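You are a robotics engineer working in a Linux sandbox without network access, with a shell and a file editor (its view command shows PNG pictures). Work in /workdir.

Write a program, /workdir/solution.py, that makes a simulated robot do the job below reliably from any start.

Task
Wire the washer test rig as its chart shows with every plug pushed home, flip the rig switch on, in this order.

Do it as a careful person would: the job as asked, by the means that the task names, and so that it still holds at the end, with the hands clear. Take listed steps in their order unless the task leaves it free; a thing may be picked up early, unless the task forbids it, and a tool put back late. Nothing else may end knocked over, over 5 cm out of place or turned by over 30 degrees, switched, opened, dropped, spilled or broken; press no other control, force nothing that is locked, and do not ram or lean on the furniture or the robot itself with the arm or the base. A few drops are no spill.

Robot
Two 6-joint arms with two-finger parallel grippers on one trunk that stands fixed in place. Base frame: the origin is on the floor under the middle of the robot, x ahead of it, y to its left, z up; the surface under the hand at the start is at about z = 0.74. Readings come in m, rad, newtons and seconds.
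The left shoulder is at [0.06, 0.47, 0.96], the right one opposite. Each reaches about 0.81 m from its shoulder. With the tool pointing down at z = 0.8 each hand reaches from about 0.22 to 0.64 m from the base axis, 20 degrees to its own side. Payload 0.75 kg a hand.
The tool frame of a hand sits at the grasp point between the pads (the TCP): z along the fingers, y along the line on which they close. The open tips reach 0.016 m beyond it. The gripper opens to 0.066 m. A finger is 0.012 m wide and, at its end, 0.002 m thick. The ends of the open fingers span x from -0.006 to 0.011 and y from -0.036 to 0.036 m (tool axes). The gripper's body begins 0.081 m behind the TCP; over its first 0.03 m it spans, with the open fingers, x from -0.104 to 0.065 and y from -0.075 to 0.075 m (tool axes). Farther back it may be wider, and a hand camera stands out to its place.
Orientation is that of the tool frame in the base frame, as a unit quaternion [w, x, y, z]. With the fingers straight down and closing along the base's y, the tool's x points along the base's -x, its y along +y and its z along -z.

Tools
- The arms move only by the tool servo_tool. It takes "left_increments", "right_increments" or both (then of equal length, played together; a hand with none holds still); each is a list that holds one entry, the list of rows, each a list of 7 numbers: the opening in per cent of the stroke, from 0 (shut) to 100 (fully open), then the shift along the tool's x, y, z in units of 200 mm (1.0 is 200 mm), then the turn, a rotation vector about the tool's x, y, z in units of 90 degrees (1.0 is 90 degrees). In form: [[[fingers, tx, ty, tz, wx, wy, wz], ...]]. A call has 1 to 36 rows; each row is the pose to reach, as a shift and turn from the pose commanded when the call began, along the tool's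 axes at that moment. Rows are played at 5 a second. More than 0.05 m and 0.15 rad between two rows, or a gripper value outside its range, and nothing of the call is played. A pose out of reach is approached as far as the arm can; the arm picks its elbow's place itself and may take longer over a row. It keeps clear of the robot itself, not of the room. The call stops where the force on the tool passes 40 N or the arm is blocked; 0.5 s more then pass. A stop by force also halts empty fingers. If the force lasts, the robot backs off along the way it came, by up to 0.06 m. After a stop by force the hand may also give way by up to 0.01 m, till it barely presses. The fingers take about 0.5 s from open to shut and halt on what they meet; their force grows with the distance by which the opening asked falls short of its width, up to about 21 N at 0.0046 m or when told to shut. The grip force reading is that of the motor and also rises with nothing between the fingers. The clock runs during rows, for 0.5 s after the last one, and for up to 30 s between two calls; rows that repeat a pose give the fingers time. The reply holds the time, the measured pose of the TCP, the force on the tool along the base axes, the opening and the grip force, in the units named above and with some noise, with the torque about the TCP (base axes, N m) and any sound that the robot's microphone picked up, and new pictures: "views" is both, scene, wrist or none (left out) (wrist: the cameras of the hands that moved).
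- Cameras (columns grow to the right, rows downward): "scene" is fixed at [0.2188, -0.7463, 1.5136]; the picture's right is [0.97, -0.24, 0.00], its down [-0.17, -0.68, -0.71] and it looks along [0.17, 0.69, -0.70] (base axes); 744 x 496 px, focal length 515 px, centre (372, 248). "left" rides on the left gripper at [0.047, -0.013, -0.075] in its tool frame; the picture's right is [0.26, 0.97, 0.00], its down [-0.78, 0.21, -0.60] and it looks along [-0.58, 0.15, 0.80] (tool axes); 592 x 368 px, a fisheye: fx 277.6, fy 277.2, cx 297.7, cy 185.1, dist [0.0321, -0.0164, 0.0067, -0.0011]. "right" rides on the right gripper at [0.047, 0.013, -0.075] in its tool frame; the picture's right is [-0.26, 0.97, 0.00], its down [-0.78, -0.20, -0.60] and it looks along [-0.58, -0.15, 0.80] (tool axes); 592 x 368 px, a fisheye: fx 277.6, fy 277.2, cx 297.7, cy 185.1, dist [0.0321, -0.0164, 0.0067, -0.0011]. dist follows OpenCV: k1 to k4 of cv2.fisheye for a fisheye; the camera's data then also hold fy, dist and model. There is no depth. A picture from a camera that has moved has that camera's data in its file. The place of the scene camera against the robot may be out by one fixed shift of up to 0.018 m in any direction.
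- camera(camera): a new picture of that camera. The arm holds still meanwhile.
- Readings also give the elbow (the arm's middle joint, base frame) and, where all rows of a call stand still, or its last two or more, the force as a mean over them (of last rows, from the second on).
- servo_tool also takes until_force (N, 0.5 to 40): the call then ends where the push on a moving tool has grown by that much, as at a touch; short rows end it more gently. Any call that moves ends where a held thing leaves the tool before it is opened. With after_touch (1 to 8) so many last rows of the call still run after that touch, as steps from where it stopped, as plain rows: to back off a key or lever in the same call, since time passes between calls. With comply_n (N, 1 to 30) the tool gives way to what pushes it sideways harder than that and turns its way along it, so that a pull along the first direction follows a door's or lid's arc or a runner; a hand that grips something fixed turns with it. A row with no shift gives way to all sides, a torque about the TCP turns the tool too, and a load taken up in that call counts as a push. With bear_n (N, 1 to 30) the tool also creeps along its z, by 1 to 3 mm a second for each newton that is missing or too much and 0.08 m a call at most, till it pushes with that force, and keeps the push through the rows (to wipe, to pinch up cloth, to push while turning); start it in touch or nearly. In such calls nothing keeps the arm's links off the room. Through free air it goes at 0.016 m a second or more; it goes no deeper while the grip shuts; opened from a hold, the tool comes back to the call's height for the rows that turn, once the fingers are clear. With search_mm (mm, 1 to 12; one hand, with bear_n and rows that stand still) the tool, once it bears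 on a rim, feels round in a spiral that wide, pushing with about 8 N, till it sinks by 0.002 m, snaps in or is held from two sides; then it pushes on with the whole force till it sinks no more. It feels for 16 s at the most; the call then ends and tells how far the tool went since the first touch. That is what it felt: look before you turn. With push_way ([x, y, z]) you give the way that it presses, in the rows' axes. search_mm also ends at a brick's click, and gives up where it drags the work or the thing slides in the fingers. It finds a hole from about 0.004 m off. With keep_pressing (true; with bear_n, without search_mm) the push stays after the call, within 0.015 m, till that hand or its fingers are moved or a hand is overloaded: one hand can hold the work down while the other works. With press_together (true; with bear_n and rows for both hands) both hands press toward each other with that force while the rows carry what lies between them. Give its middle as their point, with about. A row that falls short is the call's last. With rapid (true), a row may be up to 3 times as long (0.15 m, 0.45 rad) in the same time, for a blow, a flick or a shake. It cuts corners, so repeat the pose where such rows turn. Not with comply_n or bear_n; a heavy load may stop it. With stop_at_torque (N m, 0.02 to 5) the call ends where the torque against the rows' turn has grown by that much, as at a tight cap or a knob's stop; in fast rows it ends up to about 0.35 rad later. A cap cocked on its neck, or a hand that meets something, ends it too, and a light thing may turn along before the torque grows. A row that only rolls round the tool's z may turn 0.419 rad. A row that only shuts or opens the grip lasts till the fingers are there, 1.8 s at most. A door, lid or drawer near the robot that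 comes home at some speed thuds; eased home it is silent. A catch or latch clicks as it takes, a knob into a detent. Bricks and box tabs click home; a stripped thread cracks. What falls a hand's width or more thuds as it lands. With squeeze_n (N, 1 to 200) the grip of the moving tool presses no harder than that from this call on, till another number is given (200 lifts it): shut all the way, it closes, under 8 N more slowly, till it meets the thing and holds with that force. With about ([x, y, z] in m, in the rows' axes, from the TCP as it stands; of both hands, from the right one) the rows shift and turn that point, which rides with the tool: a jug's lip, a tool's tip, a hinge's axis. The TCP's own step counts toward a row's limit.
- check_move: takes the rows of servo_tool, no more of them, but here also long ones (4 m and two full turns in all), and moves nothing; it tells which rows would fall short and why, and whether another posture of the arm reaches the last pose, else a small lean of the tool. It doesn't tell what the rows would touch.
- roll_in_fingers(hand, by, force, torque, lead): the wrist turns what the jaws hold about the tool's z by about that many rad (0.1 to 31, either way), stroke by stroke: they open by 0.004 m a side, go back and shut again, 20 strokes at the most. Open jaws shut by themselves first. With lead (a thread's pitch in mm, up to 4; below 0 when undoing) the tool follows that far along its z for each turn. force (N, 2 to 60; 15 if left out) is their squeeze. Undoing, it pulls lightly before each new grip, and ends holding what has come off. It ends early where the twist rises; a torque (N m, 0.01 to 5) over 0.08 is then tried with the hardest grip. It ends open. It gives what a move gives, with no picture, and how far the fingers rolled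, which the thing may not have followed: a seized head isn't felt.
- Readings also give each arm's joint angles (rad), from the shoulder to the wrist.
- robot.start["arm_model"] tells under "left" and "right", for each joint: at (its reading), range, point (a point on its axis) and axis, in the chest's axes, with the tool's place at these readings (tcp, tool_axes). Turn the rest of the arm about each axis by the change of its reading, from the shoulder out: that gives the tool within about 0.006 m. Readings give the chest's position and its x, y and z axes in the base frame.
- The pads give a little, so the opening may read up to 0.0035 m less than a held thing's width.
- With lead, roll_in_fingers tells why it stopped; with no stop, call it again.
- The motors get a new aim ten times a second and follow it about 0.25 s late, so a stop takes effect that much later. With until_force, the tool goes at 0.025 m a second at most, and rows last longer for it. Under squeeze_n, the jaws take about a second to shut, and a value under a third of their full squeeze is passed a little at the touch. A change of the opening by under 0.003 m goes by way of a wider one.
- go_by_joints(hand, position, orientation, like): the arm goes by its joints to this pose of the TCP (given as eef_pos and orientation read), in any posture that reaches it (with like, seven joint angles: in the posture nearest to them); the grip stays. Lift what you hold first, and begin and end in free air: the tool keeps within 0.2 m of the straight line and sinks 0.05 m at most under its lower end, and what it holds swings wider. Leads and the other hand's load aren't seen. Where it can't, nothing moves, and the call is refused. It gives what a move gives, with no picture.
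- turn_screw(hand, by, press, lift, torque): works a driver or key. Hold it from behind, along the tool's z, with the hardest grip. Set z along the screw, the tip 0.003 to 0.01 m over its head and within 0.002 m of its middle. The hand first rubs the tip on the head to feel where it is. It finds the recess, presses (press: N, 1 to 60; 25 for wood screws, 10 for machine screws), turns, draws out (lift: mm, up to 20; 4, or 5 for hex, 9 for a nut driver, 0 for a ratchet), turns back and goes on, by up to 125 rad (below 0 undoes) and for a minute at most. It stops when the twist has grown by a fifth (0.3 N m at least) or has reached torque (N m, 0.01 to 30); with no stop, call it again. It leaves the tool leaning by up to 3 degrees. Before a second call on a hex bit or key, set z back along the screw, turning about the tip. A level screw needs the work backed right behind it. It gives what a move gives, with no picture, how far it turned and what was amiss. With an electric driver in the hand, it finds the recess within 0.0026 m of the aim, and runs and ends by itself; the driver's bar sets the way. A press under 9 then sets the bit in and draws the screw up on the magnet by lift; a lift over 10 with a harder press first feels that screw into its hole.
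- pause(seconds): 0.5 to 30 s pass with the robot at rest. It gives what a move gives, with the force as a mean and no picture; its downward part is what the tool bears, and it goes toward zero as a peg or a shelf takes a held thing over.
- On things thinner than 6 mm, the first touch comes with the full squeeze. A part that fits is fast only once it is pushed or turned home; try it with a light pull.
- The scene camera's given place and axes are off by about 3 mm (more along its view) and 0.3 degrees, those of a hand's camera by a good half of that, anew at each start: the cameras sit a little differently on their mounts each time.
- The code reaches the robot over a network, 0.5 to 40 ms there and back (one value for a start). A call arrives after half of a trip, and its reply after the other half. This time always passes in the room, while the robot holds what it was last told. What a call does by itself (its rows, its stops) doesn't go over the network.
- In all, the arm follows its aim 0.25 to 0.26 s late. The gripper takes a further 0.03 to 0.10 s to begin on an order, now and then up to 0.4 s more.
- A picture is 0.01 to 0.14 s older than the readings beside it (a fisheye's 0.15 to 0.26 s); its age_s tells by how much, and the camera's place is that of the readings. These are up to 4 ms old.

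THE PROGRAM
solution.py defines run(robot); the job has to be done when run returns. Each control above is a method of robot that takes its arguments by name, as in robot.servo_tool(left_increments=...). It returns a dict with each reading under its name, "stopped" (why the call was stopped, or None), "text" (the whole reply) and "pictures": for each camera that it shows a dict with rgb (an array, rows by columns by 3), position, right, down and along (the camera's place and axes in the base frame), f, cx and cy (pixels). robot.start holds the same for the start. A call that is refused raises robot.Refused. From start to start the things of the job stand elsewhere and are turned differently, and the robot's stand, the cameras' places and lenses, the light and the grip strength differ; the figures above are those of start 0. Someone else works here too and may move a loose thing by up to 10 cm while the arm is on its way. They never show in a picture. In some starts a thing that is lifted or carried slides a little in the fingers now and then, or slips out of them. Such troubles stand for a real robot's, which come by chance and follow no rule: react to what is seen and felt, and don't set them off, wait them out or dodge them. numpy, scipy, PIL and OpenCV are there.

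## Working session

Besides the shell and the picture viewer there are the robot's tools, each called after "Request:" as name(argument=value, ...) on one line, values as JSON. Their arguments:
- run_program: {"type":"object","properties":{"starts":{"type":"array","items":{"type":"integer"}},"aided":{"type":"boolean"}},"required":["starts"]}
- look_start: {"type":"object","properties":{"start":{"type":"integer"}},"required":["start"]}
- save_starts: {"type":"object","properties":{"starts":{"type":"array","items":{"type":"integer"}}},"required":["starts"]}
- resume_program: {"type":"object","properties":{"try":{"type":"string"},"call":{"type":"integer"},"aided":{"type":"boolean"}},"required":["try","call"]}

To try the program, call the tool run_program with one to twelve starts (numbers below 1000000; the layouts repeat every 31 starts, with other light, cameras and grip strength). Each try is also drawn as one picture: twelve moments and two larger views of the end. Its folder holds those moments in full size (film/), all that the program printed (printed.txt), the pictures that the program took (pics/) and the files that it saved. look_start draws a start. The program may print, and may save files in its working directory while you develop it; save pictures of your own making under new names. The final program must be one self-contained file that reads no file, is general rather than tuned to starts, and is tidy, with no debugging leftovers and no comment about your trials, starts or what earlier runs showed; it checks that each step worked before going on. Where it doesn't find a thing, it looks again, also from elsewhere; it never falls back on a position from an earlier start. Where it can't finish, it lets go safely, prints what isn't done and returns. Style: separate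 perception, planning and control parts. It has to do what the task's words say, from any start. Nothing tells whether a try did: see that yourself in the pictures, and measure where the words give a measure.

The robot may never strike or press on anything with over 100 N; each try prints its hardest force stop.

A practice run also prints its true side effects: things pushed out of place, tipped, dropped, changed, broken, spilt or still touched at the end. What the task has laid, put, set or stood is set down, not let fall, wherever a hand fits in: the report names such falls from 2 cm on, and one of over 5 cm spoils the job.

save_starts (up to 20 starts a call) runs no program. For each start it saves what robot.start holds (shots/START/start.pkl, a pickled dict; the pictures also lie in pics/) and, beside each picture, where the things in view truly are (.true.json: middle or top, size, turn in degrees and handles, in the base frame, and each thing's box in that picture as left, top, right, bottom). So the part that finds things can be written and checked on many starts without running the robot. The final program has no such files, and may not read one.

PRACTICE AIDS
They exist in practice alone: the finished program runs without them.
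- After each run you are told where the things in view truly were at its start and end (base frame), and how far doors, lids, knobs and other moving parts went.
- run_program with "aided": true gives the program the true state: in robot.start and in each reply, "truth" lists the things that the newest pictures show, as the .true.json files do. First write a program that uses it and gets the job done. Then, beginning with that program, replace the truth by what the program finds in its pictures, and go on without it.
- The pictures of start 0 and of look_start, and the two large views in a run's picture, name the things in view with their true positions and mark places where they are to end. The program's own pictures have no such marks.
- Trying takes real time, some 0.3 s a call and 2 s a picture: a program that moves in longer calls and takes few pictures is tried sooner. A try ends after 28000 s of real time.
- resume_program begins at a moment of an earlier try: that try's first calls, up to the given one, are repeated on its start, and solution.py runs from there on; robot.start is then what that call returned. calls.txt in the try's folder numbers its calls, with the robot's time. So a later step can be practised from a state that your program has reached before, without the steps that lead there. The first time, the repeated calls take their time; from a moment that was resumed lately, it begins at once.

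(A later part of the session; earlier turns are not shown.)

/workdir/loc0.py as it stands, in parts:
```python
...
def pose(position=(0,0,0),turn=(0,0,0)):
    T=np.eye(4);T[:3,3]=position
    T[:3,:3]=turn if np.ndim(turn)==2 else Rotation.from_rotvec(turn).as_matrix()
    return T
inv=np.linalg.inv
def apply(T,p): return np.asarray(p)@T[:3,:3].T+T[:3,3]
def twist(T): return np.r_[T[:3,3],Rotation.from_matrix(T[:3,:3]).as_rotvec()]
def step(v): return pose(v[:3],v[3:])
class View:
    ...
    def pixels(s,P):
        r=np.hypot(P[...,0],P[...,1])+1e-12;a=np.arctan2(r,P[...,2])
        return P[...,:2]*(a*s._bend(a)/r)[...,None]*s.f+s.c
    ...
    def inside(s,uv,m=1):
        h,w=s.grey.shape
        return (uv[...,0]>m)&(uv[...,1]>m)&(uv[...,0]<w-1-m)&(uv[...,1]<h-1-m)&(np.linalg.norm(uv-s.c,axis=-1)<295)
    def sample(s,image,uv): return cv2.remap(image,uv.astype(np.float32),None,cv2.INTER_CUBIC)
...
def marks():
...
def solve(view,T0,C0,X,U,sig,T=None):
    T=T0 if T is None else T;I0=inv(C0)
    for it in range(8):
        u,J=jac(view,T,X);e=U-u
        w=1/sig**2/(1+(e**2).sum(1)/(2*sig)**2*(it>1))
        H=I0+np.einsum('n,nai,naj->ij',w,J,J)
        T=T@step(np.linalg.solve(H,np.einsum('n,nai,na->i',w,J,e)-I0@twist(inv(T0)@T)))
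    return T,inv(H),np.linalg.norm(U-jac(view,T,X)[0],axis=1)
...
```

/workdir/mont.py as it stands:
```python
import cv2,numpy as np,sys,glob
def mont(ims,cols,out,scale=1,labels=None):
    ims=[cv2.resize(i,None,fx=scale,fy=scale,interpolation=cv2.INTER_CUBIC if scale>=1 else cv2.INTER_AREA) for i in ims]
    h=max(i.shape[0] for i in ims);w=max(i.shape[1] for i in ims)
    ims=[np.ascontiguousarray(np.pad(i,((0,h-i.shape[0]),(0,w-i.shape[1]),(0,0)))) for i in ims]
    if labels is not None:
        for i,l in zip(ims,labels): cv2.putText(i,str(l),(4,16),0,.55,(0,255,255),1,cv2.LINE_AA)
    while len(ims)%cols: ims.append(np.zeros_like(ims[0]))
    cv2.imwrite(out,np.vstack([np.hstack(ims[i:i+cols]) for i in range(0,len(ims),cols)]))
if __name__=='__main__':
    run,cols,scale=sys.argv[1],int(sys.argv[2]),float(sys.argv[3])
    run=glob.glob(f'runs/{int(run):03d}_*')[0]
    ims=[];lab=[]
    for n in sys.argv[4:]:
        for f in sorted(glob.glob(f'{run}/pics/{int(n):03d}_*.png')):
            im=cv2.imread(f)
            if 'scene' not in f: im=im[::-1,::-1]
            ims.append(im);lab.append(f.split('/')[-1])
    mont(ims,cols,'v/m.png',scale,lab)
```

```bash
cd /workdir; cat > an7.py <<'E'
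from loc0 import *
import pickle,sys
from scipy.optimize import least_squares
D=pickle.load(open('D6.pkl','rb'));M=marks();X=np.array([m.at for m in M])
J=[0,1,3,4,5,6]
class Chain:
    def __init__(s,m,chest):
        s.ax=np.array(m['axis'])[J];s.ax/=np.linalg.norm(s.ax,axis=1)[:,None];s.pt=np.array(m['point'])[J]+chest;s.at=np.array(m['at'])[J]
        s.T=pose(np.array(m['tcp'])+chest,Rotation.from_matrix(np.array(m['tool_axes']).T).as_matrix())
    def fk(s,q):
        R=Rotation.from_rotvec(s.ax*(q-s.at)[:,None]).as_matrix();T=np.eye(4);ax=[];pt=[]
        for k in range(6):
            ax.append(T[:3,:3]@s.ax[k]);pt.append(apply(T,s.pt[k]))
            T=T@pose(s.pt[k]-R[k]@s.pt[k],R[k])
        return T@s.T,np.array(ax),np.array(pt)
    def torque(s,q):
        T,ax,pt=s.fk(q)
        cm=[(1,.8,(pt[1]+pt[2])/2),(2,.32,pt[2]*.6+pt[4]*.4),(3,.41,pt[2]*.2+pt[4]*.8),(4,.12,pt[4]),(5,.6,apply(T,[0,0,-.11]))]
        return np.array([sum(ax[j]@np.cross(c-pt[j],[0,0,-9.81*m]) for i,m,c in cm if i>=j) for j in range(6)])
def fit(key,mode,verbose=True):
    m,chest,out=D[key];ch=Chain(m,chest)
    out=[o for o in out if (o['e']<.7).sum()>=3]
    tq=[ch.torque(o['joints']) for o in out];F0=[inv(ch.fk(o['joints'])[0]) for o in out]
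    rig0=out[0]['v'].read@inv(out[0]['T'])
    qm=np.mean([o['joints'] for o in out],0)
    sd=np.r_[[.1]*2,[.003 if 'z' in mode else 1e-5],[.01 if 'b' in mode else 1e-5]*2,.2,[.06]*6,[.02 if 'c' in mode else 1e-6]*6,[.002]*3,[.004]*3,[.03 if 's' in mode else 1e-6]*6,[.01 if 'f' in mode else 1e-6]*6]
    dirs=[np.sign(o['joints']-least_squares(lambda q:twist(inv(ch.fk(q)[0])@pose(*o['cmd'])),o['joints']).x) for o in out] if 'f' in mode else [np.zeros(6)]*len(out)
    def model(p,k):
        o=out[k];rig=pose([rig0[0,3]+p[0],rig0[1,3]+p[1],.74+p[2]],p[3:6])
        return inv(rig)@ch.fk(o['joints']+p[6:12]+p[12:18]*tq[k]+p[24:30]*(o['joints']-qm)+p[30:36]*dirs[k])[0]@F0[k]@o['v'].read@step(p[18:24])
    Ls=[np.linalg.cholesky(inv(o['C']+np.diag([.0003]*3+[.002]*3)**2)).T for o in out]
    def res(p): return np.r_[np.concatenate([Ls[k]@twist(inv(o['T'])@model(p,k)) for k,o in enumerate(out)]),p/sd]
    r=least_squares(res,np.zeros(len(sd)),x_scale=sd,loss='soft_l1',f_scale=2);p=r.x
    e=np.array([twist(inv(o['T'])@model(p,k)) for k,o in enumerate(out)])
    good=np.array([(o['e']<.7).sum()>=8 for o in out])
    print(key,mode,'chi %.2f'%np.sqrt(np.mean(r.fun**2)),'rms',np.sqrt(np.mean(e[good]**2,0))*1000,'\n   rig',p[2:6]*1000,'off',p[6:12]*1000,'c',p[12:18]*1000,'\n   mount',p[18:24]*1000,'s',p[24:30]*1000,'f',p[30:]*1000)
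    return e
if __name__=='__main__':
  for key in D:
    for mode in sys.argv[1:]: fit(key,mode)
E
time python3 an7.py zc zcbs
```

```text
(2, 'left') zc chi 0.98 rms [1.12 1.62 1.26 6.23 4.09 1.88] 
   rig [-0.69  0.   -0.   -8.49] off [ 2.7  -4.52 -5.97 21.18 46.18 47.98] c [-0.   -0.13  0.28  2.45 -9.22 -0.02] 
   mount [-0.56 -0.52  3.54  2.38 -2.02 -1.57] s [-0. -0. -0. -0. -0.  0.] f [0. 0. 0. 0. 0. 0.]
(2, 'left') zcbs chi 0.86 rms [0.9  1.03 0.95 3.81 3.38 1.4 ] 
   rig [  1.98   0.03  -9.05 -10.79] off [ 2.49 -1.73 -7.02 21.03 42.98 45.25] c [  0.    -0.63   0.18   3.11 -12.99   0.01] 
   mount [-0.86  0.25  2.5  -0.48 -0.82 -0.59] s [-2.8  -1.91 -3.03  4.41 -3.79  1.44] f [0. 0. 0. 0. 0. 0.]
(2, 'right') zc chi 0.90 rms [1.3  1.33 1.2  5.18 5.28 1.2 ] 
   rig [-4.65 -0.   -0.   -4.55] off [ -2.8   11.05 -12.28  -6.03 -32.81  -8.73] c [ 0.   -0.68  0.84  6.97 -1.7   0.02] 
   mount [ 4.3  -0.95  1.89  0.3   1.6   0.38] s [-0. -0. -0. -0.  0.  0.] f [0. 0. 0. 0. 0. 0.]
(2, 'right') zcbs chi 0.82 rms [1.26 1.3  1.15 5.08 5.42 0.88] 
   rig [-3.12 -0.59 -3.52 -3.25] off [ -2.98   0.7    2.78  -5.99 -34.99 -10.23] c [ 0.    0.6  -3.38  3.44 -2.14  0.01] 
   mount [ 4.14 -0.42  1.03  0.31  0.2  -0.61] s [ 0.01 -8.76 -4.96  1.75  2.81  3.15] f [0. 0. 0. 0. 0. 0.]
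(5, 'left') zc chi 0.85 rms [0.62 0.71 1.01 4.05 2.39 1.62] 
   rig [-3.05 -0.   -0.   18.41] off [  5.37  -0.37   7.59 -77.83  -3.87  36.14] c [-0.   -0.29 -0.36  9.06 -9.79  0.  ] 
   mount [ 1.7  -0.57  1.07 -3.19  1.16  0.29] s [-0. -0. -0.  0.  0.  0.] f [0. 0. 0. 0. 0. 0.]
(5, 'left') zcbs chi 0.73 rms [0.52 0.83 0.88 4.34 2.23 1.46] 
   rig [ 1.46 -4.61 -5.94 16.56] off [  5.27   1.68   1.09 -79.49  -2.8   35.02] c [-0.   -0.77 -0.74 10.78 -2.17  0.01] 
   mount [ 1.77 -0.03  0.56 -2.58 -0.22 -0.73] s [-5.61 -2.72 -3.29  4.48 -0.34 -1.96] f [0. 0. 0. 0. 0. 0.]
(5, 'right') zc chi 0.80 rms [1.03 1.48 1.01 6.36 5.43 2.28] 
   rig [-4.97  0.    0.    3.83] off [ -3.76   8.57  -3.56  17.86 -45.93  31.54] c [ 0.   -0.59  0.01  0.57 -5.31 -0.03] 
   mount [ 2.89 -1.89  1.37 -1.46  4.4   2.56] s [-0. -0. -0.  0.  0. -0.] f [0. 0. 0. 0. 0. 0.]
(5, 'right') zcbs chi 0.74 rms [1.   1.4  0.97 6.56 5.23 1.81] 
   rig [-5.75 -2.3   3.61  4.17] off [ -3.93  -2.21  11.97  14.66 -48.3   32.23] c [-0.    1.08 -4.27  8.76 -8.08 -0.01] 
   mount [ 2.89 -1.77  0.64  1.81  1.58  0.76] s [ 0.85 -9.71 -5.26  6.    1.69  2.53] f [0. 0. 0. 0. 0. 0.]
(14, 'left') zc chi 0.68 rms [0.42 0.94 0.75 4.27 2.5  1.62] 
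   rig [-5.16 -0.    0.    1.79] off [  1.69   0.34   3.36 -26.89 -36.35 112.91] c [-0.   -0.    1.35 10.19  1.55  0.  ] 
   mount [ 2.5   0.16 -1.24 -0.64  1.68  0.21] s [-0. -0. -0. -0.  0.  0.] f [0. 0. 0. 0. 0. 0.]
(14, 'left') zcbs chi 0.66 rms [0.5  0.9  0.65 4.17 2.7  1.73] 
   rig [-3.84 -1.97  1.07  1.82] off [  1.72  -8.9    5.8  -26.44 -36.34 113.07] c [-0.    1.51 -0.26  5.56  3.78  0.  ] 
   mount [ 2.57  0.55 -1.22  1.24  2.02  0.43] s [-2.68 -8.04 -0.22 -1.47  0.27 -1.38] f [0. 0. 0. 0. 0. 0.]
(14, 'right') zc chi 0.89 rms [0.79 1.12 1.16 5.62 4.62 2.55] 
   rig [-4.16  0.    0.   -2.69] off [  2.61  10.54  -5.96 -19.11  30.29  17.23] c [  0.    -0.83   0.31  10.82 -14.64   0.01] 
   mount [ 2.35 -1.03 -0.8  -3.39  0.89  0.16] s [-0. -0. -0. -0.  0.  0.] f [0. 0. 0. 0. 0. 0.]
(14, 'right') zcbs chi 0.79 rms [0.68 1.1  1.11 5.69 4.08 2.23] 
   rig [-4.16 -0.63  0.83 -0.32] off [  2.49  19.39 -10.42 -21.39  26.68  16.41] c [ 0.   -1.19 -0.31  8.75 -3.9   0.  ] 
   mount [ 2.06  0.1  -1.3  -0.88 -0.4  -0.71] s [-5.11 -4.61 -5.97  4.14 -1.23  0.93] f [0. 0. 0. 0. 0. 0.]
(22, 'left') zc chi 0.75 rms [1.17 1.34 1.04 5.07 2.81 1.9 ] 
   rig [-4.49 -0.    0.   25.58] off [   1.03    9.57  -11.04  -86.31  -14.99 -107.25] c [-0.   -0.17  0.77  8.2  -6.07 -0.  ] 
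   mount [ 0.86 -0.3   3.12 -1.43  1.45  1.37] s [-0. -0. -0.  0. -0.  0.] f [0. 0. 0. 0. 0. 0.]
(22, 'left') zcbs chi 0.63 rms [0.99 1.28 1.07 5.1  3.17 1.59] 
   rig [-0.04 -5.03 -1.83 24.72] off [   0.97    0.08   -5.8   -86.58  -15.17 -107.59] c [ 0.    0.79 -1.91  6.13 -1.55  0.  ] 
   mount [0.84 0.37 3.26 0.34 0.58 0.72] s [-3.97 -7.95 -3.36  1.41 -1.17 -1.41] f [0. 0. 0. 0. 0. 0.]
(22, 'right') zc chi 0.96 rms [1.03 1.37 1.78 4.24 4.01 1.98] 
   rig [-4.79  0.   -0.   -2.04] off [  1.72   7.73  -7.06 -16.38  20.09  17.57] c [-0.   -0.71  1.51 15.47 -7.04 -0.04] 
   mount [ 2.36 -0.44 -1.16 -1.    4.09  2.44] s [-0. -0. -0. -0. -0.  0.] f [0. 0. 0. 0. 0. 0.]
(22, 'right') zcbs chi 0.84 rms [0.77 1.27 1.65 4.71 4.05 1.4 ] 
   rig [-0.39  2.77 -4.75 -0.06] off [  1.49   2.22   4.66 -15.98  18.48  15.89] c [-0.   -0.8  -1.73  8.06 -5.97 -0.01] 
   mount [ 2.35  0.63 -1.97 -0.08  3.65  2.17] s [-0.49 -4.24 -7.15  3.01  0.25  3.05] f [0. 0. 0. 0. 0. 0.]
real	0m27.158s
user	0m26.986s
sys	0m0.070s
```

```bash
cd /workdir; cat > an8.py <<'E'
from an7 import *
names=[m.name for m in M];N=len(M)
starts=(2,5,14,22);keys=list(D)
# params
idx={};sd=[]
def add(n,s):
    idx[n]=np.arange(len(sd),len(sd)+len(s));sd.extend(s)
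add('mark',[.0007,.001,.001]*N);add('scale',[.02]);add('sz',[.01]);add('c',[1e-6,.005,.005,.02,.02,1e-6]);add('xw',[.003])
for s in starts: add(s,[.1,.1,.1])
for k in keys: add(k,[.01,.01,.01,.08,.08,.08]+[.002]*3+[.004]*3+[float(sys.argv[1])]*6+[1e-6,.001,.001,.005,.005,1e-6]+[float(sys.argv[2])])
sd=np.array(sd);p=np.zeros(len(sd))
CH_={k:Chain(*D[k][:2]) for k in keys};P=[]
rig0={}
for k in keys:
    for o in D[k][2]:
        ok=o['e']<.7
        if ok.sum()<3: continue
        ch=CH_[k];o['tq']=ch.torque(o['joints']);o['F0']=inv(ch.fk(o['joints'])[0])@o['v'].read;o['ok']=ok;P.append((k,o))
        o['dir']=np.sign(o['joints']-least_squares(lambda q:twist(inv(ch.fk(q)[0])@pose(*o['cmd'])),o['joints']).x)
    o=D[k][2][0];rig0[k[0]]=(o['v'].read@inv(o['T']))[:2,3]
def model(p,k,o):
    r=p[idx[k[0]]];a=p[idx[k]]
    rig=pose([*(rig0[k[0]]+r[:2]),.74],[0,0,r[2]])
    return inv(rig)@CH_[k].fk(o['joints']+a[:6]+(p[idx['c']]+a[18:24])*o['tq']+a[12:18]*o['dir'])[0]@o['F0']@step(a[6:12])
white=np.array([abs(x[1])>.15 for x in X])
def pts(p):
    Y=X+p[idx['mark']].reshape(N,3);c=np.array([0,0,SZ]);return c+(Y-c)*(1+p[idx['scale']])+[0,0,p[idx['sz']][0]]+white[:,None]*[p[idx['xw']][0],0,0]
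Se=np.diag([.0002]*3+[.001]*3)**2
for it in range(6):
    H=np.diag(1/sd**2);g=-p/sd**2;chi=0;n=0;E=[];raw=[]
    for k,o in P:
        T=model(p,k,o);ks=o['ks'][o['ok']];U=o['U'][o['ok']];Y=pts(p)[ks];v=o['v'];f0=v.f.copy();v.f=f0*(1+p[idx[k][24]])
        u,Jc=jac(v,T,Y);Jc=Jc.reshape(-1,6);e=(U-u).ravel();A=np.zeros((len(e),len(p)))
        for i in np.r_[idx[k][:24],idx[k[0]],idx['c']]:
            d=p.copy();d[i]+=1e-6;A[:,i]=Jc@twist(inv(T)@model(d,k,o))/1e-6
        A[:,idx[k][24]]=(u-v.c).ravel()
        JX=np.stack([(v.pixels(apply(inv(T),Y+1e-6*a))-u)/1e-6 for a in np.eye(3)],-1);v.f=f0
        for r,j in enumerate(ks): A[2*r:2*r+2,idx['mark'][3*j:3*j+3]]=JX[r]
        A[:,idx['scale'][0]]=np.einsum('nai,ni->na',JX,Y-[0,0,SZ]).ravel();A[:,idx['sz'][0]]=JX[:,:,2].ravel();A[:,idx['xw'][0]]=(JX[:,:,0]*white[ks,None]).ravel()
        sig=np.repeat(.1+1.0*(1-o['q'][o['ok']]),2)
        W=inv(np.diag(sig**2)+Jc@Se@Jc.T);H+=A.T@W@A;g+=A.T@W@e;chi+=e@W@e;n+=len(e);E.append(Se@Jc.T@W@e);raw.append(e)
    p+=np.linalg.solve(H,g);print(it,chi/n,np.sqrt(np.mean(np.concatenate(raw)**2)),np.std(E,0)*1000)
s=np.sqrt(np.diag(inv(H)))
for n in ('scale','sz','c','xw'): print(n,p[idx[n]]*1000,'+-',s[idx[n]]*1000)
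for k in keys: a=p[idx[k]]*1000;print(k,'off',a[:6],'mount',a[6:12],'\n      play',a[12:18],'c',a[18:24],'f',a[24])
for st in starts: print(st,(rig0[st]+p[idx[st]][:2])*1000,np.degrees(p[idx[st]][2]))
if len(sys.argv)>3:
  for n,y,x in zip(names,pts(p),X): print(n,y*1000,x*1000)
pickle.dump({(k,o['k']):pose([*(rig0[k[0]]+p[idx[k[0]]][:2]),.74],[0,0,p[idx[k[0]]][2]])@model(p,k,o) for k,o in P},open('poses6.pkl','wb'))
E
time python3 an8.py 0.003 0.003 1
```

```text
0 475.16298982665086 18.12497071506003 [ 8.15  3.21  5.65 15.74 39.59 52.3 ]
1 4.764618568054889 1.4945088558165605 [0.53 0.62 0.76 2.69 2.68 2.62]
2 0.1782914246740292 0.26085667129735385 [0.1  0.08 0.1  0.4  0.55 0.59]
3 0.17752801369041438 0.26044386338251657 [0.11 0.08 0.1  0.4  0.55 0.59]
4 0.17752793042578635 0.26044719208631795 [0.11 0.08 0.1  0.4  0.55 0.59]
5 0.1775279315751697 0.26044718380906967 [0.11 0.08 0.1  0.4  0.55 0.59]
scale [3.25] +- [0.67]
sz [-2.] +- [0.4]
c [-0.    0.11 -0.28  1.22 -1.76 -0.  ] +- [0.   0.36 0.41 2.33 2.76 0.  ]
xw [-0.01] +- [0.25]
(2, 'left') off [-19.54  -5.55  -6.07  20.65  45.23  49.49] mount [ 1.47 -0.17  4.93  3.77 -2.18 -2.22] 
      play [ 0.06  0.18  0.06 -0.33  0.16  0.19] c [ 0.    0.04  0.45 -1.13  0.86 -0.  ] f -0.8218541184775197
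(2, 'right') off [ 18.28   0.1   -4.63  -6.57 -35.6   -9.78] mount [ 2.14  0.1   2.04 -0.2  -0.64 -0.83] 
      play [-0.01 -0.11  0.14 -0.13  0.26 -0.01] c [-0.   -0.16  0.09  4.02  2.43  0.  ] f -0.07944129537119629
(5, 'left') off [ 13.05  -5.99   4.71 -77.32  -1.62  36.16] mount [ 1.39 -0.96  1.24 -2.    1.36  0.62] 
      play [ 0.06  0.19  0.26 -0.15  0.23 -0.08] c [ 0.    0.21 -0.17  0.28 -0.07  0.  ] f 0.3701242236637571
(5, 'right') off [  6.96  -2.01   1.07  16.93 -47.23  31.61] mount [ 2.4  -0.89  1.01 -0.91  1.78  1.07] 
      play [ 0.   -0.08  0.23  0.44  0.24  0.14] c [-0.   -0.02 -0.35 -5.14 -1.75 -0.  ] f 0.30356839192017754
(14, 'left') off [ 16.67  -7.23   9.24 -26.18 -35.16 115.45] mount [ 2.81  1.4  -2.61  0.44  2.79  0.98] 
      play [-0.12  0.08  0.18  0.21 -0.05  0.39] c [ 0.    0.3   0.28 -4.37  0.01  0.  ] f 0.6100948766163705
(14, 'right') off [ -2.5    1.54  -3.79 -18.03  29.37  15.2 ] mount [ 2.22 -1.01 -0.94 -2.79 -1.62 -1.89] 
      play [ 0.09 -0.01  0.12 -0.08 -0.15 -0.23] c [-0.   -0.27 -0.42  2.4  -2.66 -0.  ] f 0.5589218679656804
(22, 'left') off [  35.6     3.47   -9.34  -85.28  -13.65 -107.91] mount [ 0.17  0.11  2.59 -0.01  2.58  2.19] 
      play [0.05 0.07 0.05 0.23 0.08 0.17] c [ 0.    0.13 -0.06 -0.04 -0.73  0.  ] f 0.8906220520523622
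(22, 'right') off [ -1.41  -1.13  -4.44 -13.9   19.82  14.22] mount [ 2.53 -0.34 -1.09 -0.4   0.72  0.17] 
      play [ 0.14  0.15  0.02  0.06 -0.21  0.26] c [-0.   -0.22  0.17  4.06  1.8   0.  ] f 0.36620962344160995
2 [538.51  57.2 ] 0.9545332910979802
5 [493.16  57.68] 0.7476378432241554
14 [487.3  -52.86] -0.4713473342250165
22 [540.16 -51.17] -0.3395607124304369
A0 [ -0.07 110.1   74.18] [  0. 109.  76.]
sA [  0.08 109.89  47.92] [  0. 109.  50.]
B0 [-0.07 66.07 74.17] [ 0.  65.4 76. ]
sB [ 0.04 65.89 47.94] [ 0.  65.4 50. ]
C0 [-0.07 22.13 74.2 ] [ 0.  21.8 76. ]
sC [ 0.01 21.9  47.93] [ 0.  21.8 50. ]
D0 [ -0.07 -21.94  74.13] [  0.  -21.8  76. ]
sD [  0.11 -22.09  47.89] [  0.  -21.8  50. ]
E0 [ -0.07 -65.89  74.15] [  0.  -65.4  76. ]
sE [  0.07 -66.08  47.88] [  0.  -65.4  50. ]
F0 [  -0.06 -109.88   74.06] [   0. -109.   76.]
sF [   0.11 -110.11   47.85] [   0. -109.   50.]
sDRAIN PUMP [  0.15 394.68  48.  ] [  0. 394.  50.]
DRAIN0 [ -0.06 403.78  80.34] [  0.  402.9  82.1]
DRAIN1 [  0.01 386.12  80.31] [  0.   385.15  82.1 ]
PUMP0 [  0.02 402.97  68.07] [  0.  402.1  69.9]
PUMP1 [  0.12 386.87  68.1 ] [  0.   385.95  69.9 ]
sINLET VALVE [  0.09 294.81  47.97] [  0. 294.  50.]
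INLET0 [ -0.06 303.4   80.25] [  0.  302.1  82.1]
INLET1 [ -0.09 286.93  80.31] [  0.   285.95  82.1 ]
VALVE0 [ -0.11 304.08  67.91] [  0.   302.95  69.9 ]
VALVE1 [ -0.04 285.97  67.87] [  0.  285.1  69.9]
sDOOR LOCK [  0.08 194.86  47.93] [  0. 194.  50.]
DOOR0 [ -0.09 203.54  80.3 ] [  0.  202.4  82.1]
DOOR1 [ -0.09 186.64  80.3 ] [  0.  185.6  82.1]
LOCK0 [ -0.06 203.04  68.07] [  0.   201.95  69.9 ]
LOCK1 [ -0.05 187.15  68.04] [  0.  186.1  69.9]
sLEVEL SWITCH [   0.1  -195.15   47.86] [   0. -194.   50.]
LEVEL0 [  -0.12 -185.76   80.21] [   0.   -184.95   82.1 ]
LEVEL1 [  -0.13 -203.8    80.2 ] [   0.  -203.    82.1]
SWITCH0 [  -0.05 -183.71   67.98] [   0.   -182.95   69.9 ]
SWITCH1 [  -0.08 -205.82   68.  ] [   0.  -205.    69.9]
sHEAT SENSOR [   0.13 -295.19   47.8 ] [   0. -294.   50.]
HEAT0 [  -0.05 -287.41   80.15] [   0.  -286.6   82.1]
HEAT1 [  -0.1  -302.24   80.23] [   0.  -301.4   82.1]
SENSOR0 [  -0.01 -282.95   67.94] [   0.   -282.15   69.9 ]
SENSOR1 [  -0.04 -306.64   67.96] [   0.  -305.8   69.9]
sMOTOR [   0.2  -395.29   47.74] [   0. -394.   50.]
MOTOR0 [   0.11 -374.12   74.01] [   0.  -373.8   76. ]
MOTOR1 [  -0.03 -395.17   74.07] [   0. -394.   76.]
MOTOR2 [  -0.11 -415.89   74.1 ] [   0.  -414.2   76. ]
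real	0m6.560s
user	0m11.759s
sys	0m0.112s
```

```bash
cd /workdir; cat > an9.py <<'E'
from loc0 import *
import pickle,json,glob
from mont import mont
P=pickle.load(open('poses6.pkl','rb'));ims=[]
for st in (2,5,14,22):
    S,L=pickle.load(open(f'runs/006_start{st}/log.pkl','rb'))
    tr={}
    for f in glob.glob(f'shots/{st}/pics/*.true.json'):
        for t in json.load(open(f))['things']:
            if 'plug' in t['name']: tr[t['name'],round(t['centre'][1],2)]=t
    for h in ('left','right'):
        acc={};tab=[]
        for (key,k),T in P.items():
            if key!=(st,h): continue
            v=View(L[k][3]['pictures'][h])
            for (n,_),t in tr.items():
                u=v.pixels(apply(inv(T),np.array(t['centre'])+[0,0,.003]))
                if v.inside(u,8):
                    c=v.rgb[int(u[1])-1:int(u[1])+2,int(u[0])-1:int(u[0])+2].reshape(-1,3).mean(0)
                    if np.ptp(c)>25: acc.setdefault(n,[]).append(c)
            Y,Xx=np.meshgrid(np.linspace(-.4,.4,30),np.linspace(.33,.45,10));u=v.pixels(apply(inv(T),np.stack([Xx,Y,0*Y+.74],-1).reshape(-1,3)));u=u[v.inside(u)].astype(int)
            c=v.rgb[u[:,1],u[:,0]];c=c[c.min(1)>60]
            if len(c)>10: tab.append(np.median(c,0))
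        w=np.median(tab,0);print(st,h,'table',w,np.ptp(np.array(tab)[:,1]))
        for n,c in sorted(acc.items()):
            c=np.array(c);hsv=cv2.cvtColor((c/w*.5).astype(np.float32)[None],cv2.COLOR_RGB2HSV)[0];hh=(hsv[:,0]+30)%360-30
            print('    ',n,np.median(c,0),'hue',np.percentile(hh,[10,50,90]),'sat',np.percentile(hsv[:,1],[10,50,90]))
    ims.append(L[9][3]['pictures']['left']['rgb'][::-1,::-1,::-1][180:,:350]);ims.append(L[37][3]['pictures']['right']['rgb'][::-1,::-1,::-1][180:,150:500])
mont(ims,2,'v/m.png',2.4)
E
python3 an9.py
```

```text
2 left table [137.   131.75 128.5 ] 57.5
     blue plug [ 30.06  57.89 115.39] hue [220.2  220.67 221.07] sat [0.72 0.75 0.77]
     green plug [44.78 96.89 51.56] hue [125.92 131.59 132.33] sat [0.53 0.56 0.58]
     orange plug [165.33  76.61  29.67] hue [20.62 21.46 22.3 ] sat [0.8  0.81 0.82]
     red plug [146.33  34.22  31.11] hue [1.12 1.43 1.83] sat [0.77 0.78 0.82]
     yellow plug [209.89 180.89  65.94] hue [50.56 50.63 50.7 ] sat [0.66 0.67 0.67]
2 right table [156.  155.  154.5] 64.0
     blue plug [22.06 38.78 78.06] hue [221.96 222.08 222.21] sat [0.71 0.72 0.72]
     green plug [30.67 68.78 36.72] hue [ 68.98 129.86 130.83] sat [0.54 0.56 0.58]
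     orange plug [191.56  95.44  38.22] hue [21.02 22.16 27.14] sat [0.74 0.78 0.81]
     red plug [91.56 21.22 18.33] hue [1.39 1.45 2.16] sat [0.78 0.78 0.8 ]
     yellow plug [212.5  186.78  65.94] hue [45.92 49.49 51.78] sat [0.65 0.69 0.73]
5 left table [175.5 172.5 160.5] 91.0
     blue plug [ 42.67  80.61 144.67] hue [218.58 219.5  220.72] sat [0.7  0.73 0.74]
     green plug [ 54.28 121.22  61.56] hue [129.82 131.32 132.3 ] sat [0.53 0.54 0.57]
     orange plug [238.44 136.11  53.11] hue [26.75 26.75 26.75] sat [0.76 0.76 0.76]
     red plug [178.83  44.39  38.61] hue [1.34 1.47 2.05] sat [0.74 0.76 0.78]
5 right table [198.5  186.5  174.75] 70.0
     blue plug [18.11 31.67 62.  ] hue [222.12 222.12 222.12] sat [0.74 0.74 0.74]
     green plug [35.67 74.89 37.33] hue [128.16 129.18 129.9 ] sat [0.55 0.55 0.55]
     orange plug [245.89 158.83  65.67] hue [24.92 32.35 35.32] sat [0.6  0.7  0.79]
     red plug [99.89 20.67 16.78] hue [2.18 2.18 2.18] sat [0.81 0.81 0.81]
     yellow plug [254.83 240.39  95.06] hue [59.92 60.42 60.92] sat [0.57 0.58 0.58]
14 left table [117.5  106.25  93.75] 32.5
     blue plug [ 35.89  63.61 112.44] hue [219.93 220.21 220.54] sat [0.73 0.75 0.75]
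     green plug [48.11 99.   46.56] hue [129.28 129.95 131.58] sat [0.5  0.55 0.57]
     orange plug [142.    59.67  17.89] hue [21.86 21.86 21.86] sat [0.84 0.84 0.84]
     red plug [131.44  28.33  22.  ] hue [1.65 2.07 2.97] sat [0.76 0.79 0.8 ]
     yellow plug [121.89  87.67  21.44] hue [44.25 44.25 44.25] sat [0.78 0.78 0.78]
14 right table [151.  143.5 125. ] 62.5
     blue plug [ 39.33  72.33 128.89] hue [221.04 221.04 221.04] sat [0.75 0.75 0.75]
     orange plug [215.72 110.61  38.33] hue [20.66 25.26 26.11] sat [0.74 0.78 0.82]
     red plug [134.28  37.39  29.94] hue [1.9  1.94 1.97] sat [0.72 0.73 0.75]
     yellow plug [216.67 189.78  61.56] hue [42.97 52.4  53.07] sat [0.64 0.67 0.78]
22 left table [145.5  138.5  122.75] 55.0
     blue plug [ 44.61  78.11 136.83] hue [220.77 220.98 221.86] sat [0.72 0.73 0.74]
     green plug [ 56.   114.89  59.17] hue [129.4  132.48 133.45] sat [0.51 0.54 0.55]
     orange plug [124.44  54.56  28.44] hue [18.61 24.6  29.08] sat [0.63 0.74 0.87]
     red plug [158.44  39.39  33.17] hue [0.92 1.15 2.1 ] sat [0.64 0.76 0.79]
     yellow plug [170.44 135.67  40.44] hue [42.94 46.25 48.05] sat [0.7  0.72 0.74]
22 right table [156.75 161.   157.75] 73.0
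     blue plug [ 37.17  74.   141.72] hue [219.67 219.91 220.54] sat [0.73 0.74 0.75]
     green plug [35.56 84.22 46.78] hue [127.41 130.32 133.36] sat [0.49 0.53 0.56]
     orange plug [185.06 103.67  45.5 ] hue [20.45 25.84 29.14] sat [0.73 0.76 0.84]
     red plug [119.67  28.    26.44] hue [0.73 1.13 1.55] sat [0.73 0.78 0.79]
     yellow plug [202.39 188.28  66.83] hue [41.85 51.57 53.11] sat [0.62 0.66 0.8 ]
```

View /workdir/v/m.png

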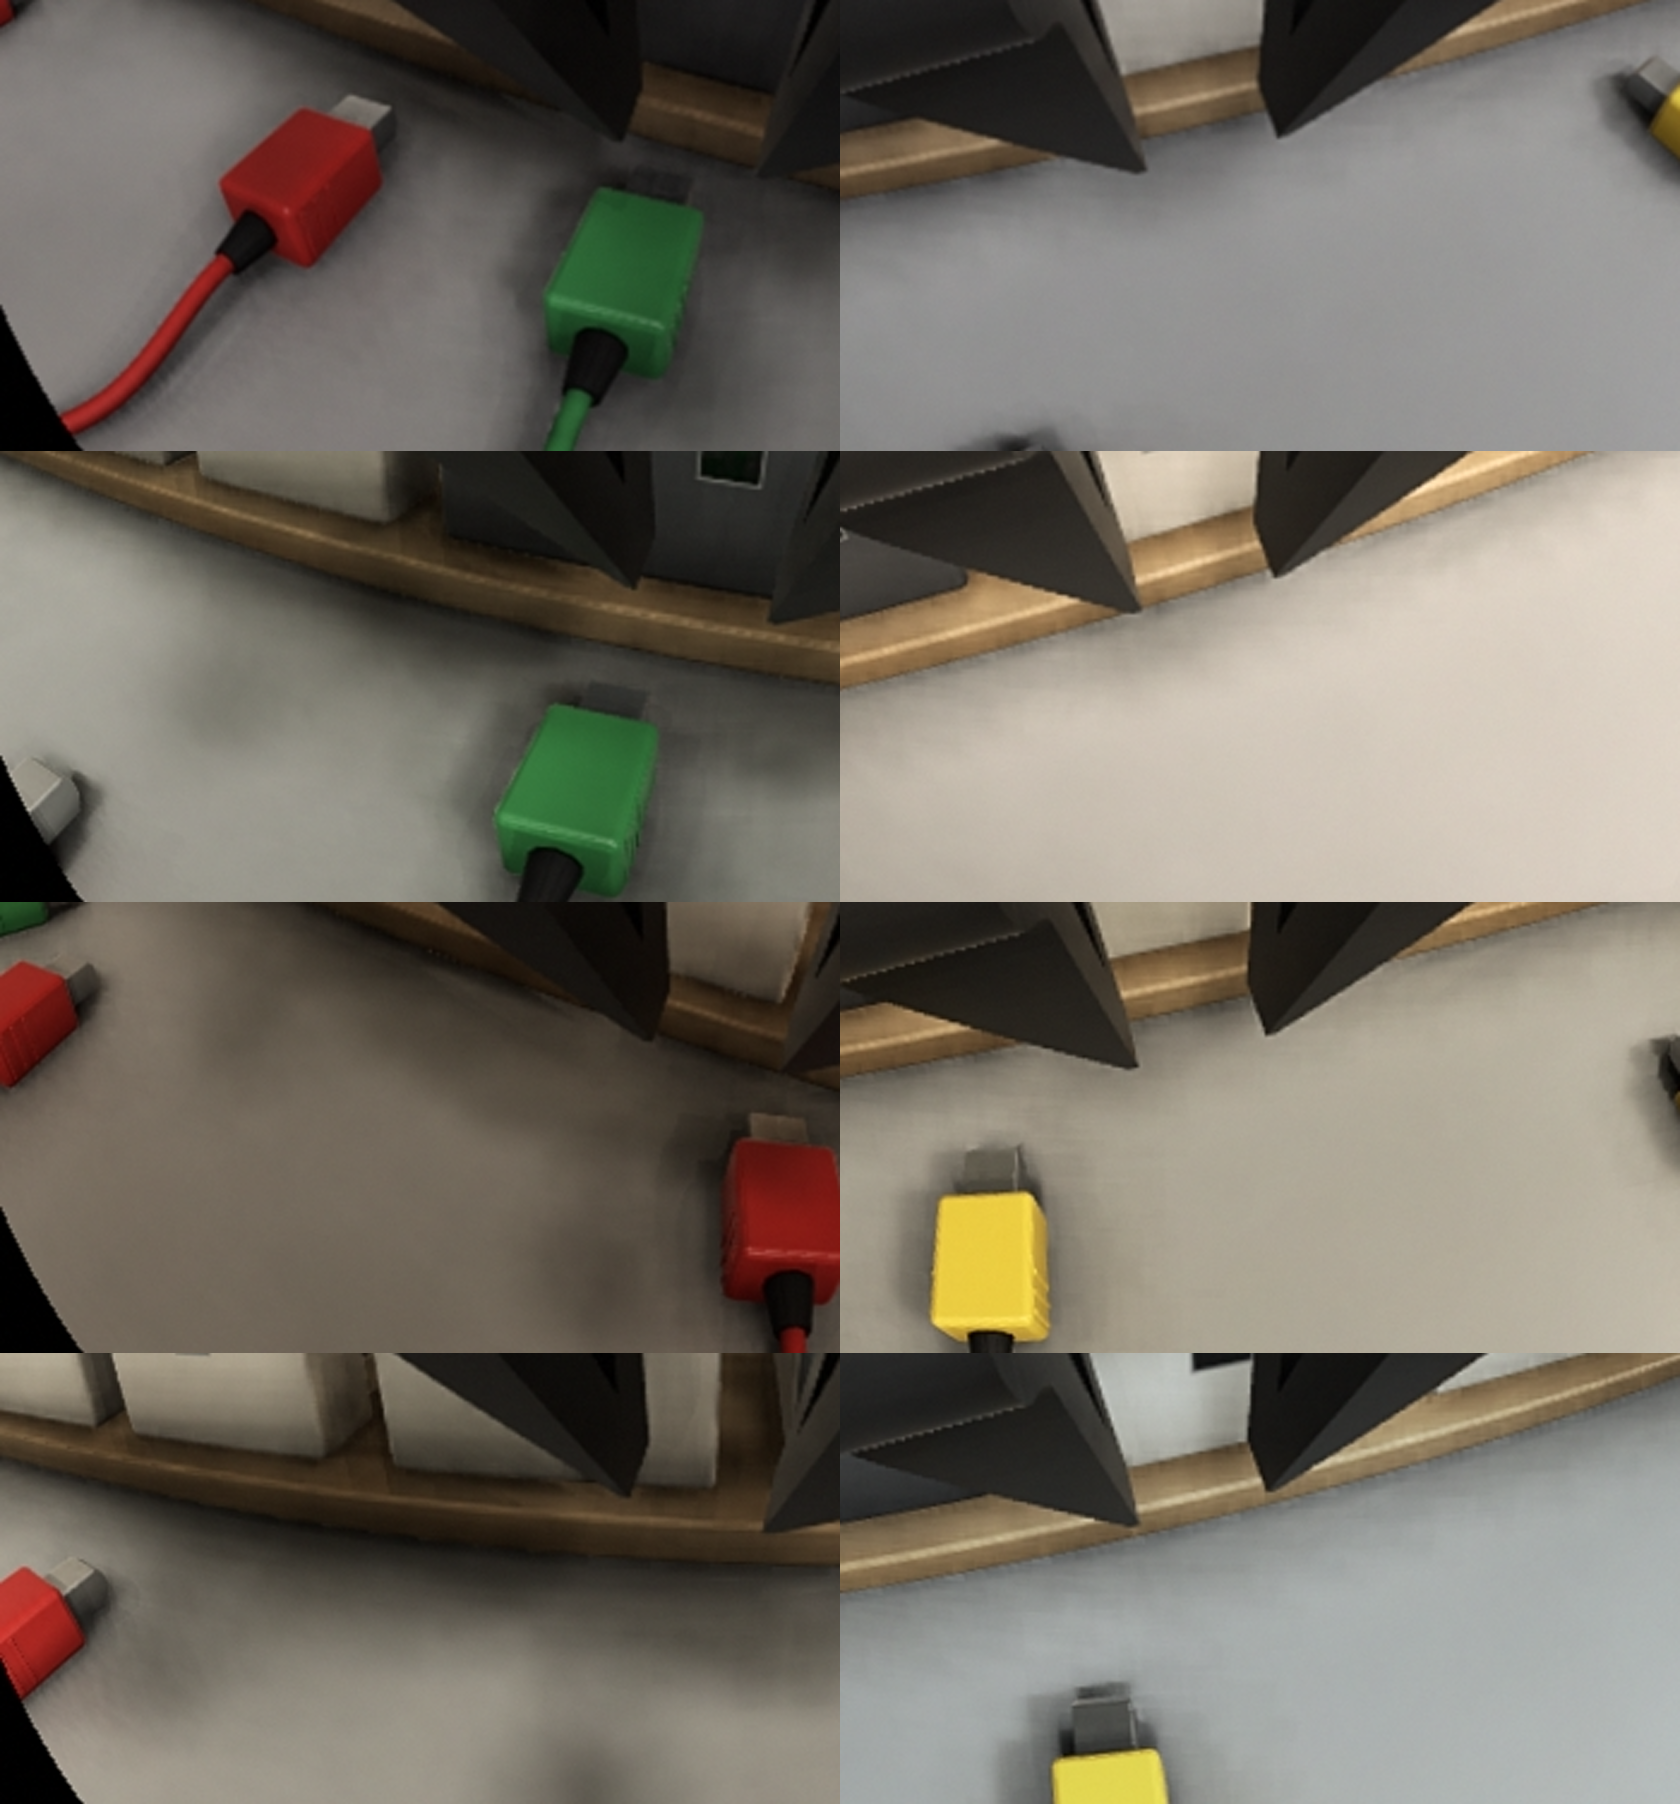

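```bash
cd /workdir; cat > an10.py <<'E'
from loc0 import *
import pickle,json,glob,sys
from mont import mont
from scipy.optimize import least_squares
HUES={'RED':1.5,'ORANGE':24,'YELLOW':50,'GREEN':130,'BLUE':220,'PURPLE':278}
def tint(rgb,w,hue,gamma):
    lin=(rgb/w*.6).astype(np.float32)**gamma
    c=cv2.cvtColor(np.float32([[[hue,.75,1]]]),cv2.COLOR_HSV2RGB)[0,0]**gamma;c-=c.mean();c/=np.linalg.norm(c)
    return lin@c
def outline(eye,half,r,boot):
    """eye in plug frame -> points, outward normals (coloured side is inward)"""
    P=[];N=[];h=np.array(half)-r
    for a in range(3):
        b,c=(a+1)%3,(a+2)%3
        for sb in (-1,1):
            for sc in (-1,1):
                t=np.linspace(-1,1,int(h[a]/.0008))*h[a];p=np.zeros((len(t),3));p[:,a]=t;p[:,b]=sb*h[b];p[:,c]=sc*h[c]
                d=p[0]-eye;n=np.zeros(3);n[b],n[c]=-d[c],d[b];n/=np.linalg.norm(n);n*=np.sign(n[b]*sb)
                if n[c]*sc>0: P.append(p+r*n);N.append(np.tile(n,(len(t),1)))
    P=np.concatenate(P);N=np.concatenate(N)
    # hidden by the boot?
    t=np.linspace(0,.03,16);ax=np.stack([-half[0]-t,0*t,0*t],1);ray=P-eye;ray/=np.linalg.norm(ray,axis=1)[:,None]
    dist=np.linalg.norm(np.cross(ray[:,None],ax-eye),axis=-1).min(1);ok=dist>boot+.0008
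    P,N=P[ok],N[ok];k=np.zeros(len(P))
    if eye[0]<-half[0]-.02:
        a=np.arctan2(eye[2],eye[1])+np.pi*0+np.linspace(-1.2,1.2,12);n=np.stack([0*a,np.cos(a),np.sin(a)],1)
        P=np.r_[P,n*boot-[half[0],0,0]];N=np.r_[N,-n];k=np.r_[k,np.ones(12)]
    return P,N,k
def edges(v,img,T,P,N,reach):
    u=v.pixels(apply(T,P));ray=apply(T,P);n3=N@T[:3,:3].T;tang=np.cross(n3,[*T[:3,0]])
    n=v.pixels(apply(T,P+1e-4*N))-u
    return u,n
def measure(v,img,T,half,r,boot,reach):
    P,N,k=outline(inv(T)[:3,3],half,r,boot)
    u=v.pixels(apply(T,P));eye=inv(T)[:3,3]
    tang=np.where(k[:,None]>0,np.cross(N,[1,0,0]),np.eye(3)[np.argmin(abs(N),1)])
    t=v.pixels(apply(T,P+1e-4*tang))-u;n=t[:,::-1]*[1,-1];n/=np.linalg.norm(n,axis=1)[:,None]
    n*=np.sign(((v.pixels(apply(T,P+1e-4*N))-u)*n).sum(1))[:,None]
    s=np.arange(-reach-2,reach+2.01,.25);prof=v.sample(img,u[:,None]+s[None,:,None]*n[:,None])
    drop=prof[:,:-16]-prof[:,16:];g=(prof[:,6:-10]-prof[:,10:-6]);out=prof[:,16:];ins=prof[:,:-16]
    sc=np.where(out<.45*ins,g/(ins+.01),-1);i=sc.argmax(1);a=np.arange(len(i))
    ok=(sc[a,i]>.12)&(i>0)&(i<sc.shape[1]-1)&v.inside(u,4)
    win=prof[a[:,None],i[:,None]+np.arange(17)];hi=win[:,:3].mean(1);lo=win[:,-3:].mean(1)
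    d=s[i]+(np.clip((win-lo[:,None])/(hi-lo+1e-9)[:,None],0,1).sum(1)-.5)*.25
    return P[ok],N[ok],k[ok],(u+d[:,None]*n)[ok],n[ok],len(P)
if __name__=='__main__':
  gamma=float(sys.argv[1])
  Pz=pickle.load(open('poses6.pkl','rb'));ims=[];rows=[]
  half=np.array([.013,.010,.008]);r=.002;boot=.0042
  for st in (2,5,14,22):
    S,L=pickle.load(open(f'runs/006_start{st}/log.pkl','rb'))
    tr={}
    for f in glob.glob(f'shots/{st}/pics/*.true.json'):
        for t in json.load(open(f))['things']:
            if 'plug' in t['name']: tr[t['name'],round(t['centre'][1],2)]=t
    for (key,k),T in Pz.items():
        if key[0]!=st: continue
        h=key[1];v=View(L[k][3]['pictures'][h])
        Y,Xx=np.meshgrid(np.linspace(-.4,.4,30),np.linspace(.33,.45,10));u=v.pixels(apply(inv(T),np.stack([Xx,Y,0*Y+.74],-1).reshape(-1,3)));u=u[v.inside(u)].astype(int)
        c=v.rgb[u[:,1],u[:,0]];c=c[c.min(1)>60]
        if len(c)<10: continue
        w=np.median(c,0)
        for (n,_),t in tr.items():
            G=pose(t['centre'],[0,0,np.radians(t['yaw']+90)]);Tp=inv(T)@G;dist=np.linalg.norm(Tp[:3,3])
            if dist>.17 or not v.inside(v.pixels(Tp[:3,3]),25): continue
            img=tint(v.rgb,w,HUES[n.split()[0].upper()],gamma);x=np.zeros(3);f=lambda x:Tp@pose([x[0],x[1],0],[0,0,x[2]])
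            for reach in (6,3,2):
                P,N,kk,U,nn,tot=measure(v,img,f(x),half,r,boot,reach)
                if len(P)<10: break
                res=lambda x:((v.pixels(apply(f(x),P))-U)*nn).sum(1)
                x=least_squares(res,x,loss='cauchy',f_scale=.5,x_scale=[.001,.001,.05]).x
            else:
                e=res(x);good=(abs(e)<1).sum()/tot
                if good<.8: continue
                def res2(y):
                    Q=P+np.where(kk[:,None]>0,-N*y[6]-[y[3],0,0],np.sign(P)*(abs(N)>0)*y[3:6]+(N-np.sign(N))*y[7])
                    return ((v.pixels(apply(f(y)@pose([0,0,y[8]]),Q))-U)*nn).sum(1)+y[9]
                A=np.stack([(res2(np.r_[x,np.zeros(7)]+1e-6*e_)-e)/1e-6 for e_ in np.eye(10)],1);W=1/(1+(e/.6)**2)
                H=A.T@(A*W[:,None]);g=A.T@(W*e);K=H[3:,:3]@inv(H[:3,:3])
                rows.append((st,h,n,H[3:,3:]-K@H[:3,3:],g[3:]-K@g[:3],x,np.std(e[abs(e)<1.5])))
                if len(ims)<24 and len(rows)%5==0:
                    u=v.pixels(Tp[:3,3]).astype(int);im=cv2.resize(np.pad(v.rgb,((60,60),(60,60),(0,0)))[u[1]+10:u[1]+110,u[0]+10:u[0]+110,::-1],None,fx=3,fy=3,interpolation=cv2.INTER_CUBIC)
                    for a in v.pixels(apply(f(x),P)): cv2.circle(im,tuple(((a-u+50.5)*3-.5).round().astype(int)),0,(255,255,255),-1)
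                    ims.append(im[::-1,::-1])
  print(len(rows),np.median([a[6] for a in rows]))
  def sol(rs):
      H=sum(a[3] for a in rs)+np.diag(1/np.array([.002]*6+[1])**2)*.1;return -np.linalg.solve(H,sum(a[4] for a in rs))*([1000]*6+[1])
  print('hx hy hz boot r z bias',sol(rows))
  for n in sorted({a[2] for a in rows}): print(n,sum(a[2]==n for a in rows),sol([a for a in rows if a[2]==n]))
  for n in sorted({a[:2] for a in rows}): rs=[a for a in rows if a[:2]==n];print(n,len(rs),sol(rs),np.mean([a[5] for a in rs],0)*1000,np.std([a[5] for a in rs],0)*1000)
  mont(ims,6,'v/m.png')
E
python3 an10.py 2.2; python3 an10.py 1
```

```text
2 0.3059945097007051
hx hy hz boot r z bias [ 0.69  0.21  0.12 -0.    0.14  0.98 -0.55]
orange plug 1 [ 0.72  0.12 -0.1   0.27  0.32  0.12  0.05]
yellow plug 1 [ 0.54  0.18  0.38 -0.01 -0.06  0.09 -0.5 ]
(22, 'right') 2 [ 0.69  0.21  0.12 -0.    0.14  0.98 -0.55] [-1.12 -0.27 -2.67] [1.   0.56 0.66]
3 0.3419796244147875
hx hy hz boot r z bias [ 1.15  0.53  0.4  -0.15  0.71  0.34 -0.67]
blue plug 1 [ 1.22  0.36  0.17 -0.03  0.12  0.24 -0.54]
green plug 1 [ 0.81  0.38  0.16  0.05  0.84  0.21 -0.09]
orange plug 1 [0.78 0.13 0.04 0.04 0.44 0.13 0.26]
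(22, 'right') 3 [ 1.15  0.53  0.4  -0.15  0.71  0.34 -0.67] [  0.55  -0.13 -12.22] [ 0.68  0.65 10.35]Traceback (most recent call last):
  File "/workdir/an10.py", line 91, in <module>
    mont(ims,6,'v/m.png')
    ~~~~^^^^^^^^^^^^^^^^^
  File "/workdir/mont.py", line 4, in mont
    h=max(i.shape[0] for i in ims);w=max(i.shape[1] for i in ims)
ValueError: max() iterable argument is empty
Traceback (most recent call last):
  File "/workdir/an10.py", line 91, in <module>
    mont(ims,6,'v/m.png')
    ~~~~^^^^^^^^^^^^^^^^^
  File "/workdir/mont.py", line 4, in mont
    h=max(i.shape[0] for i in ims);w=max(i.shape[1] for i in ims)
ValueError: max() iterable argument is empty
```

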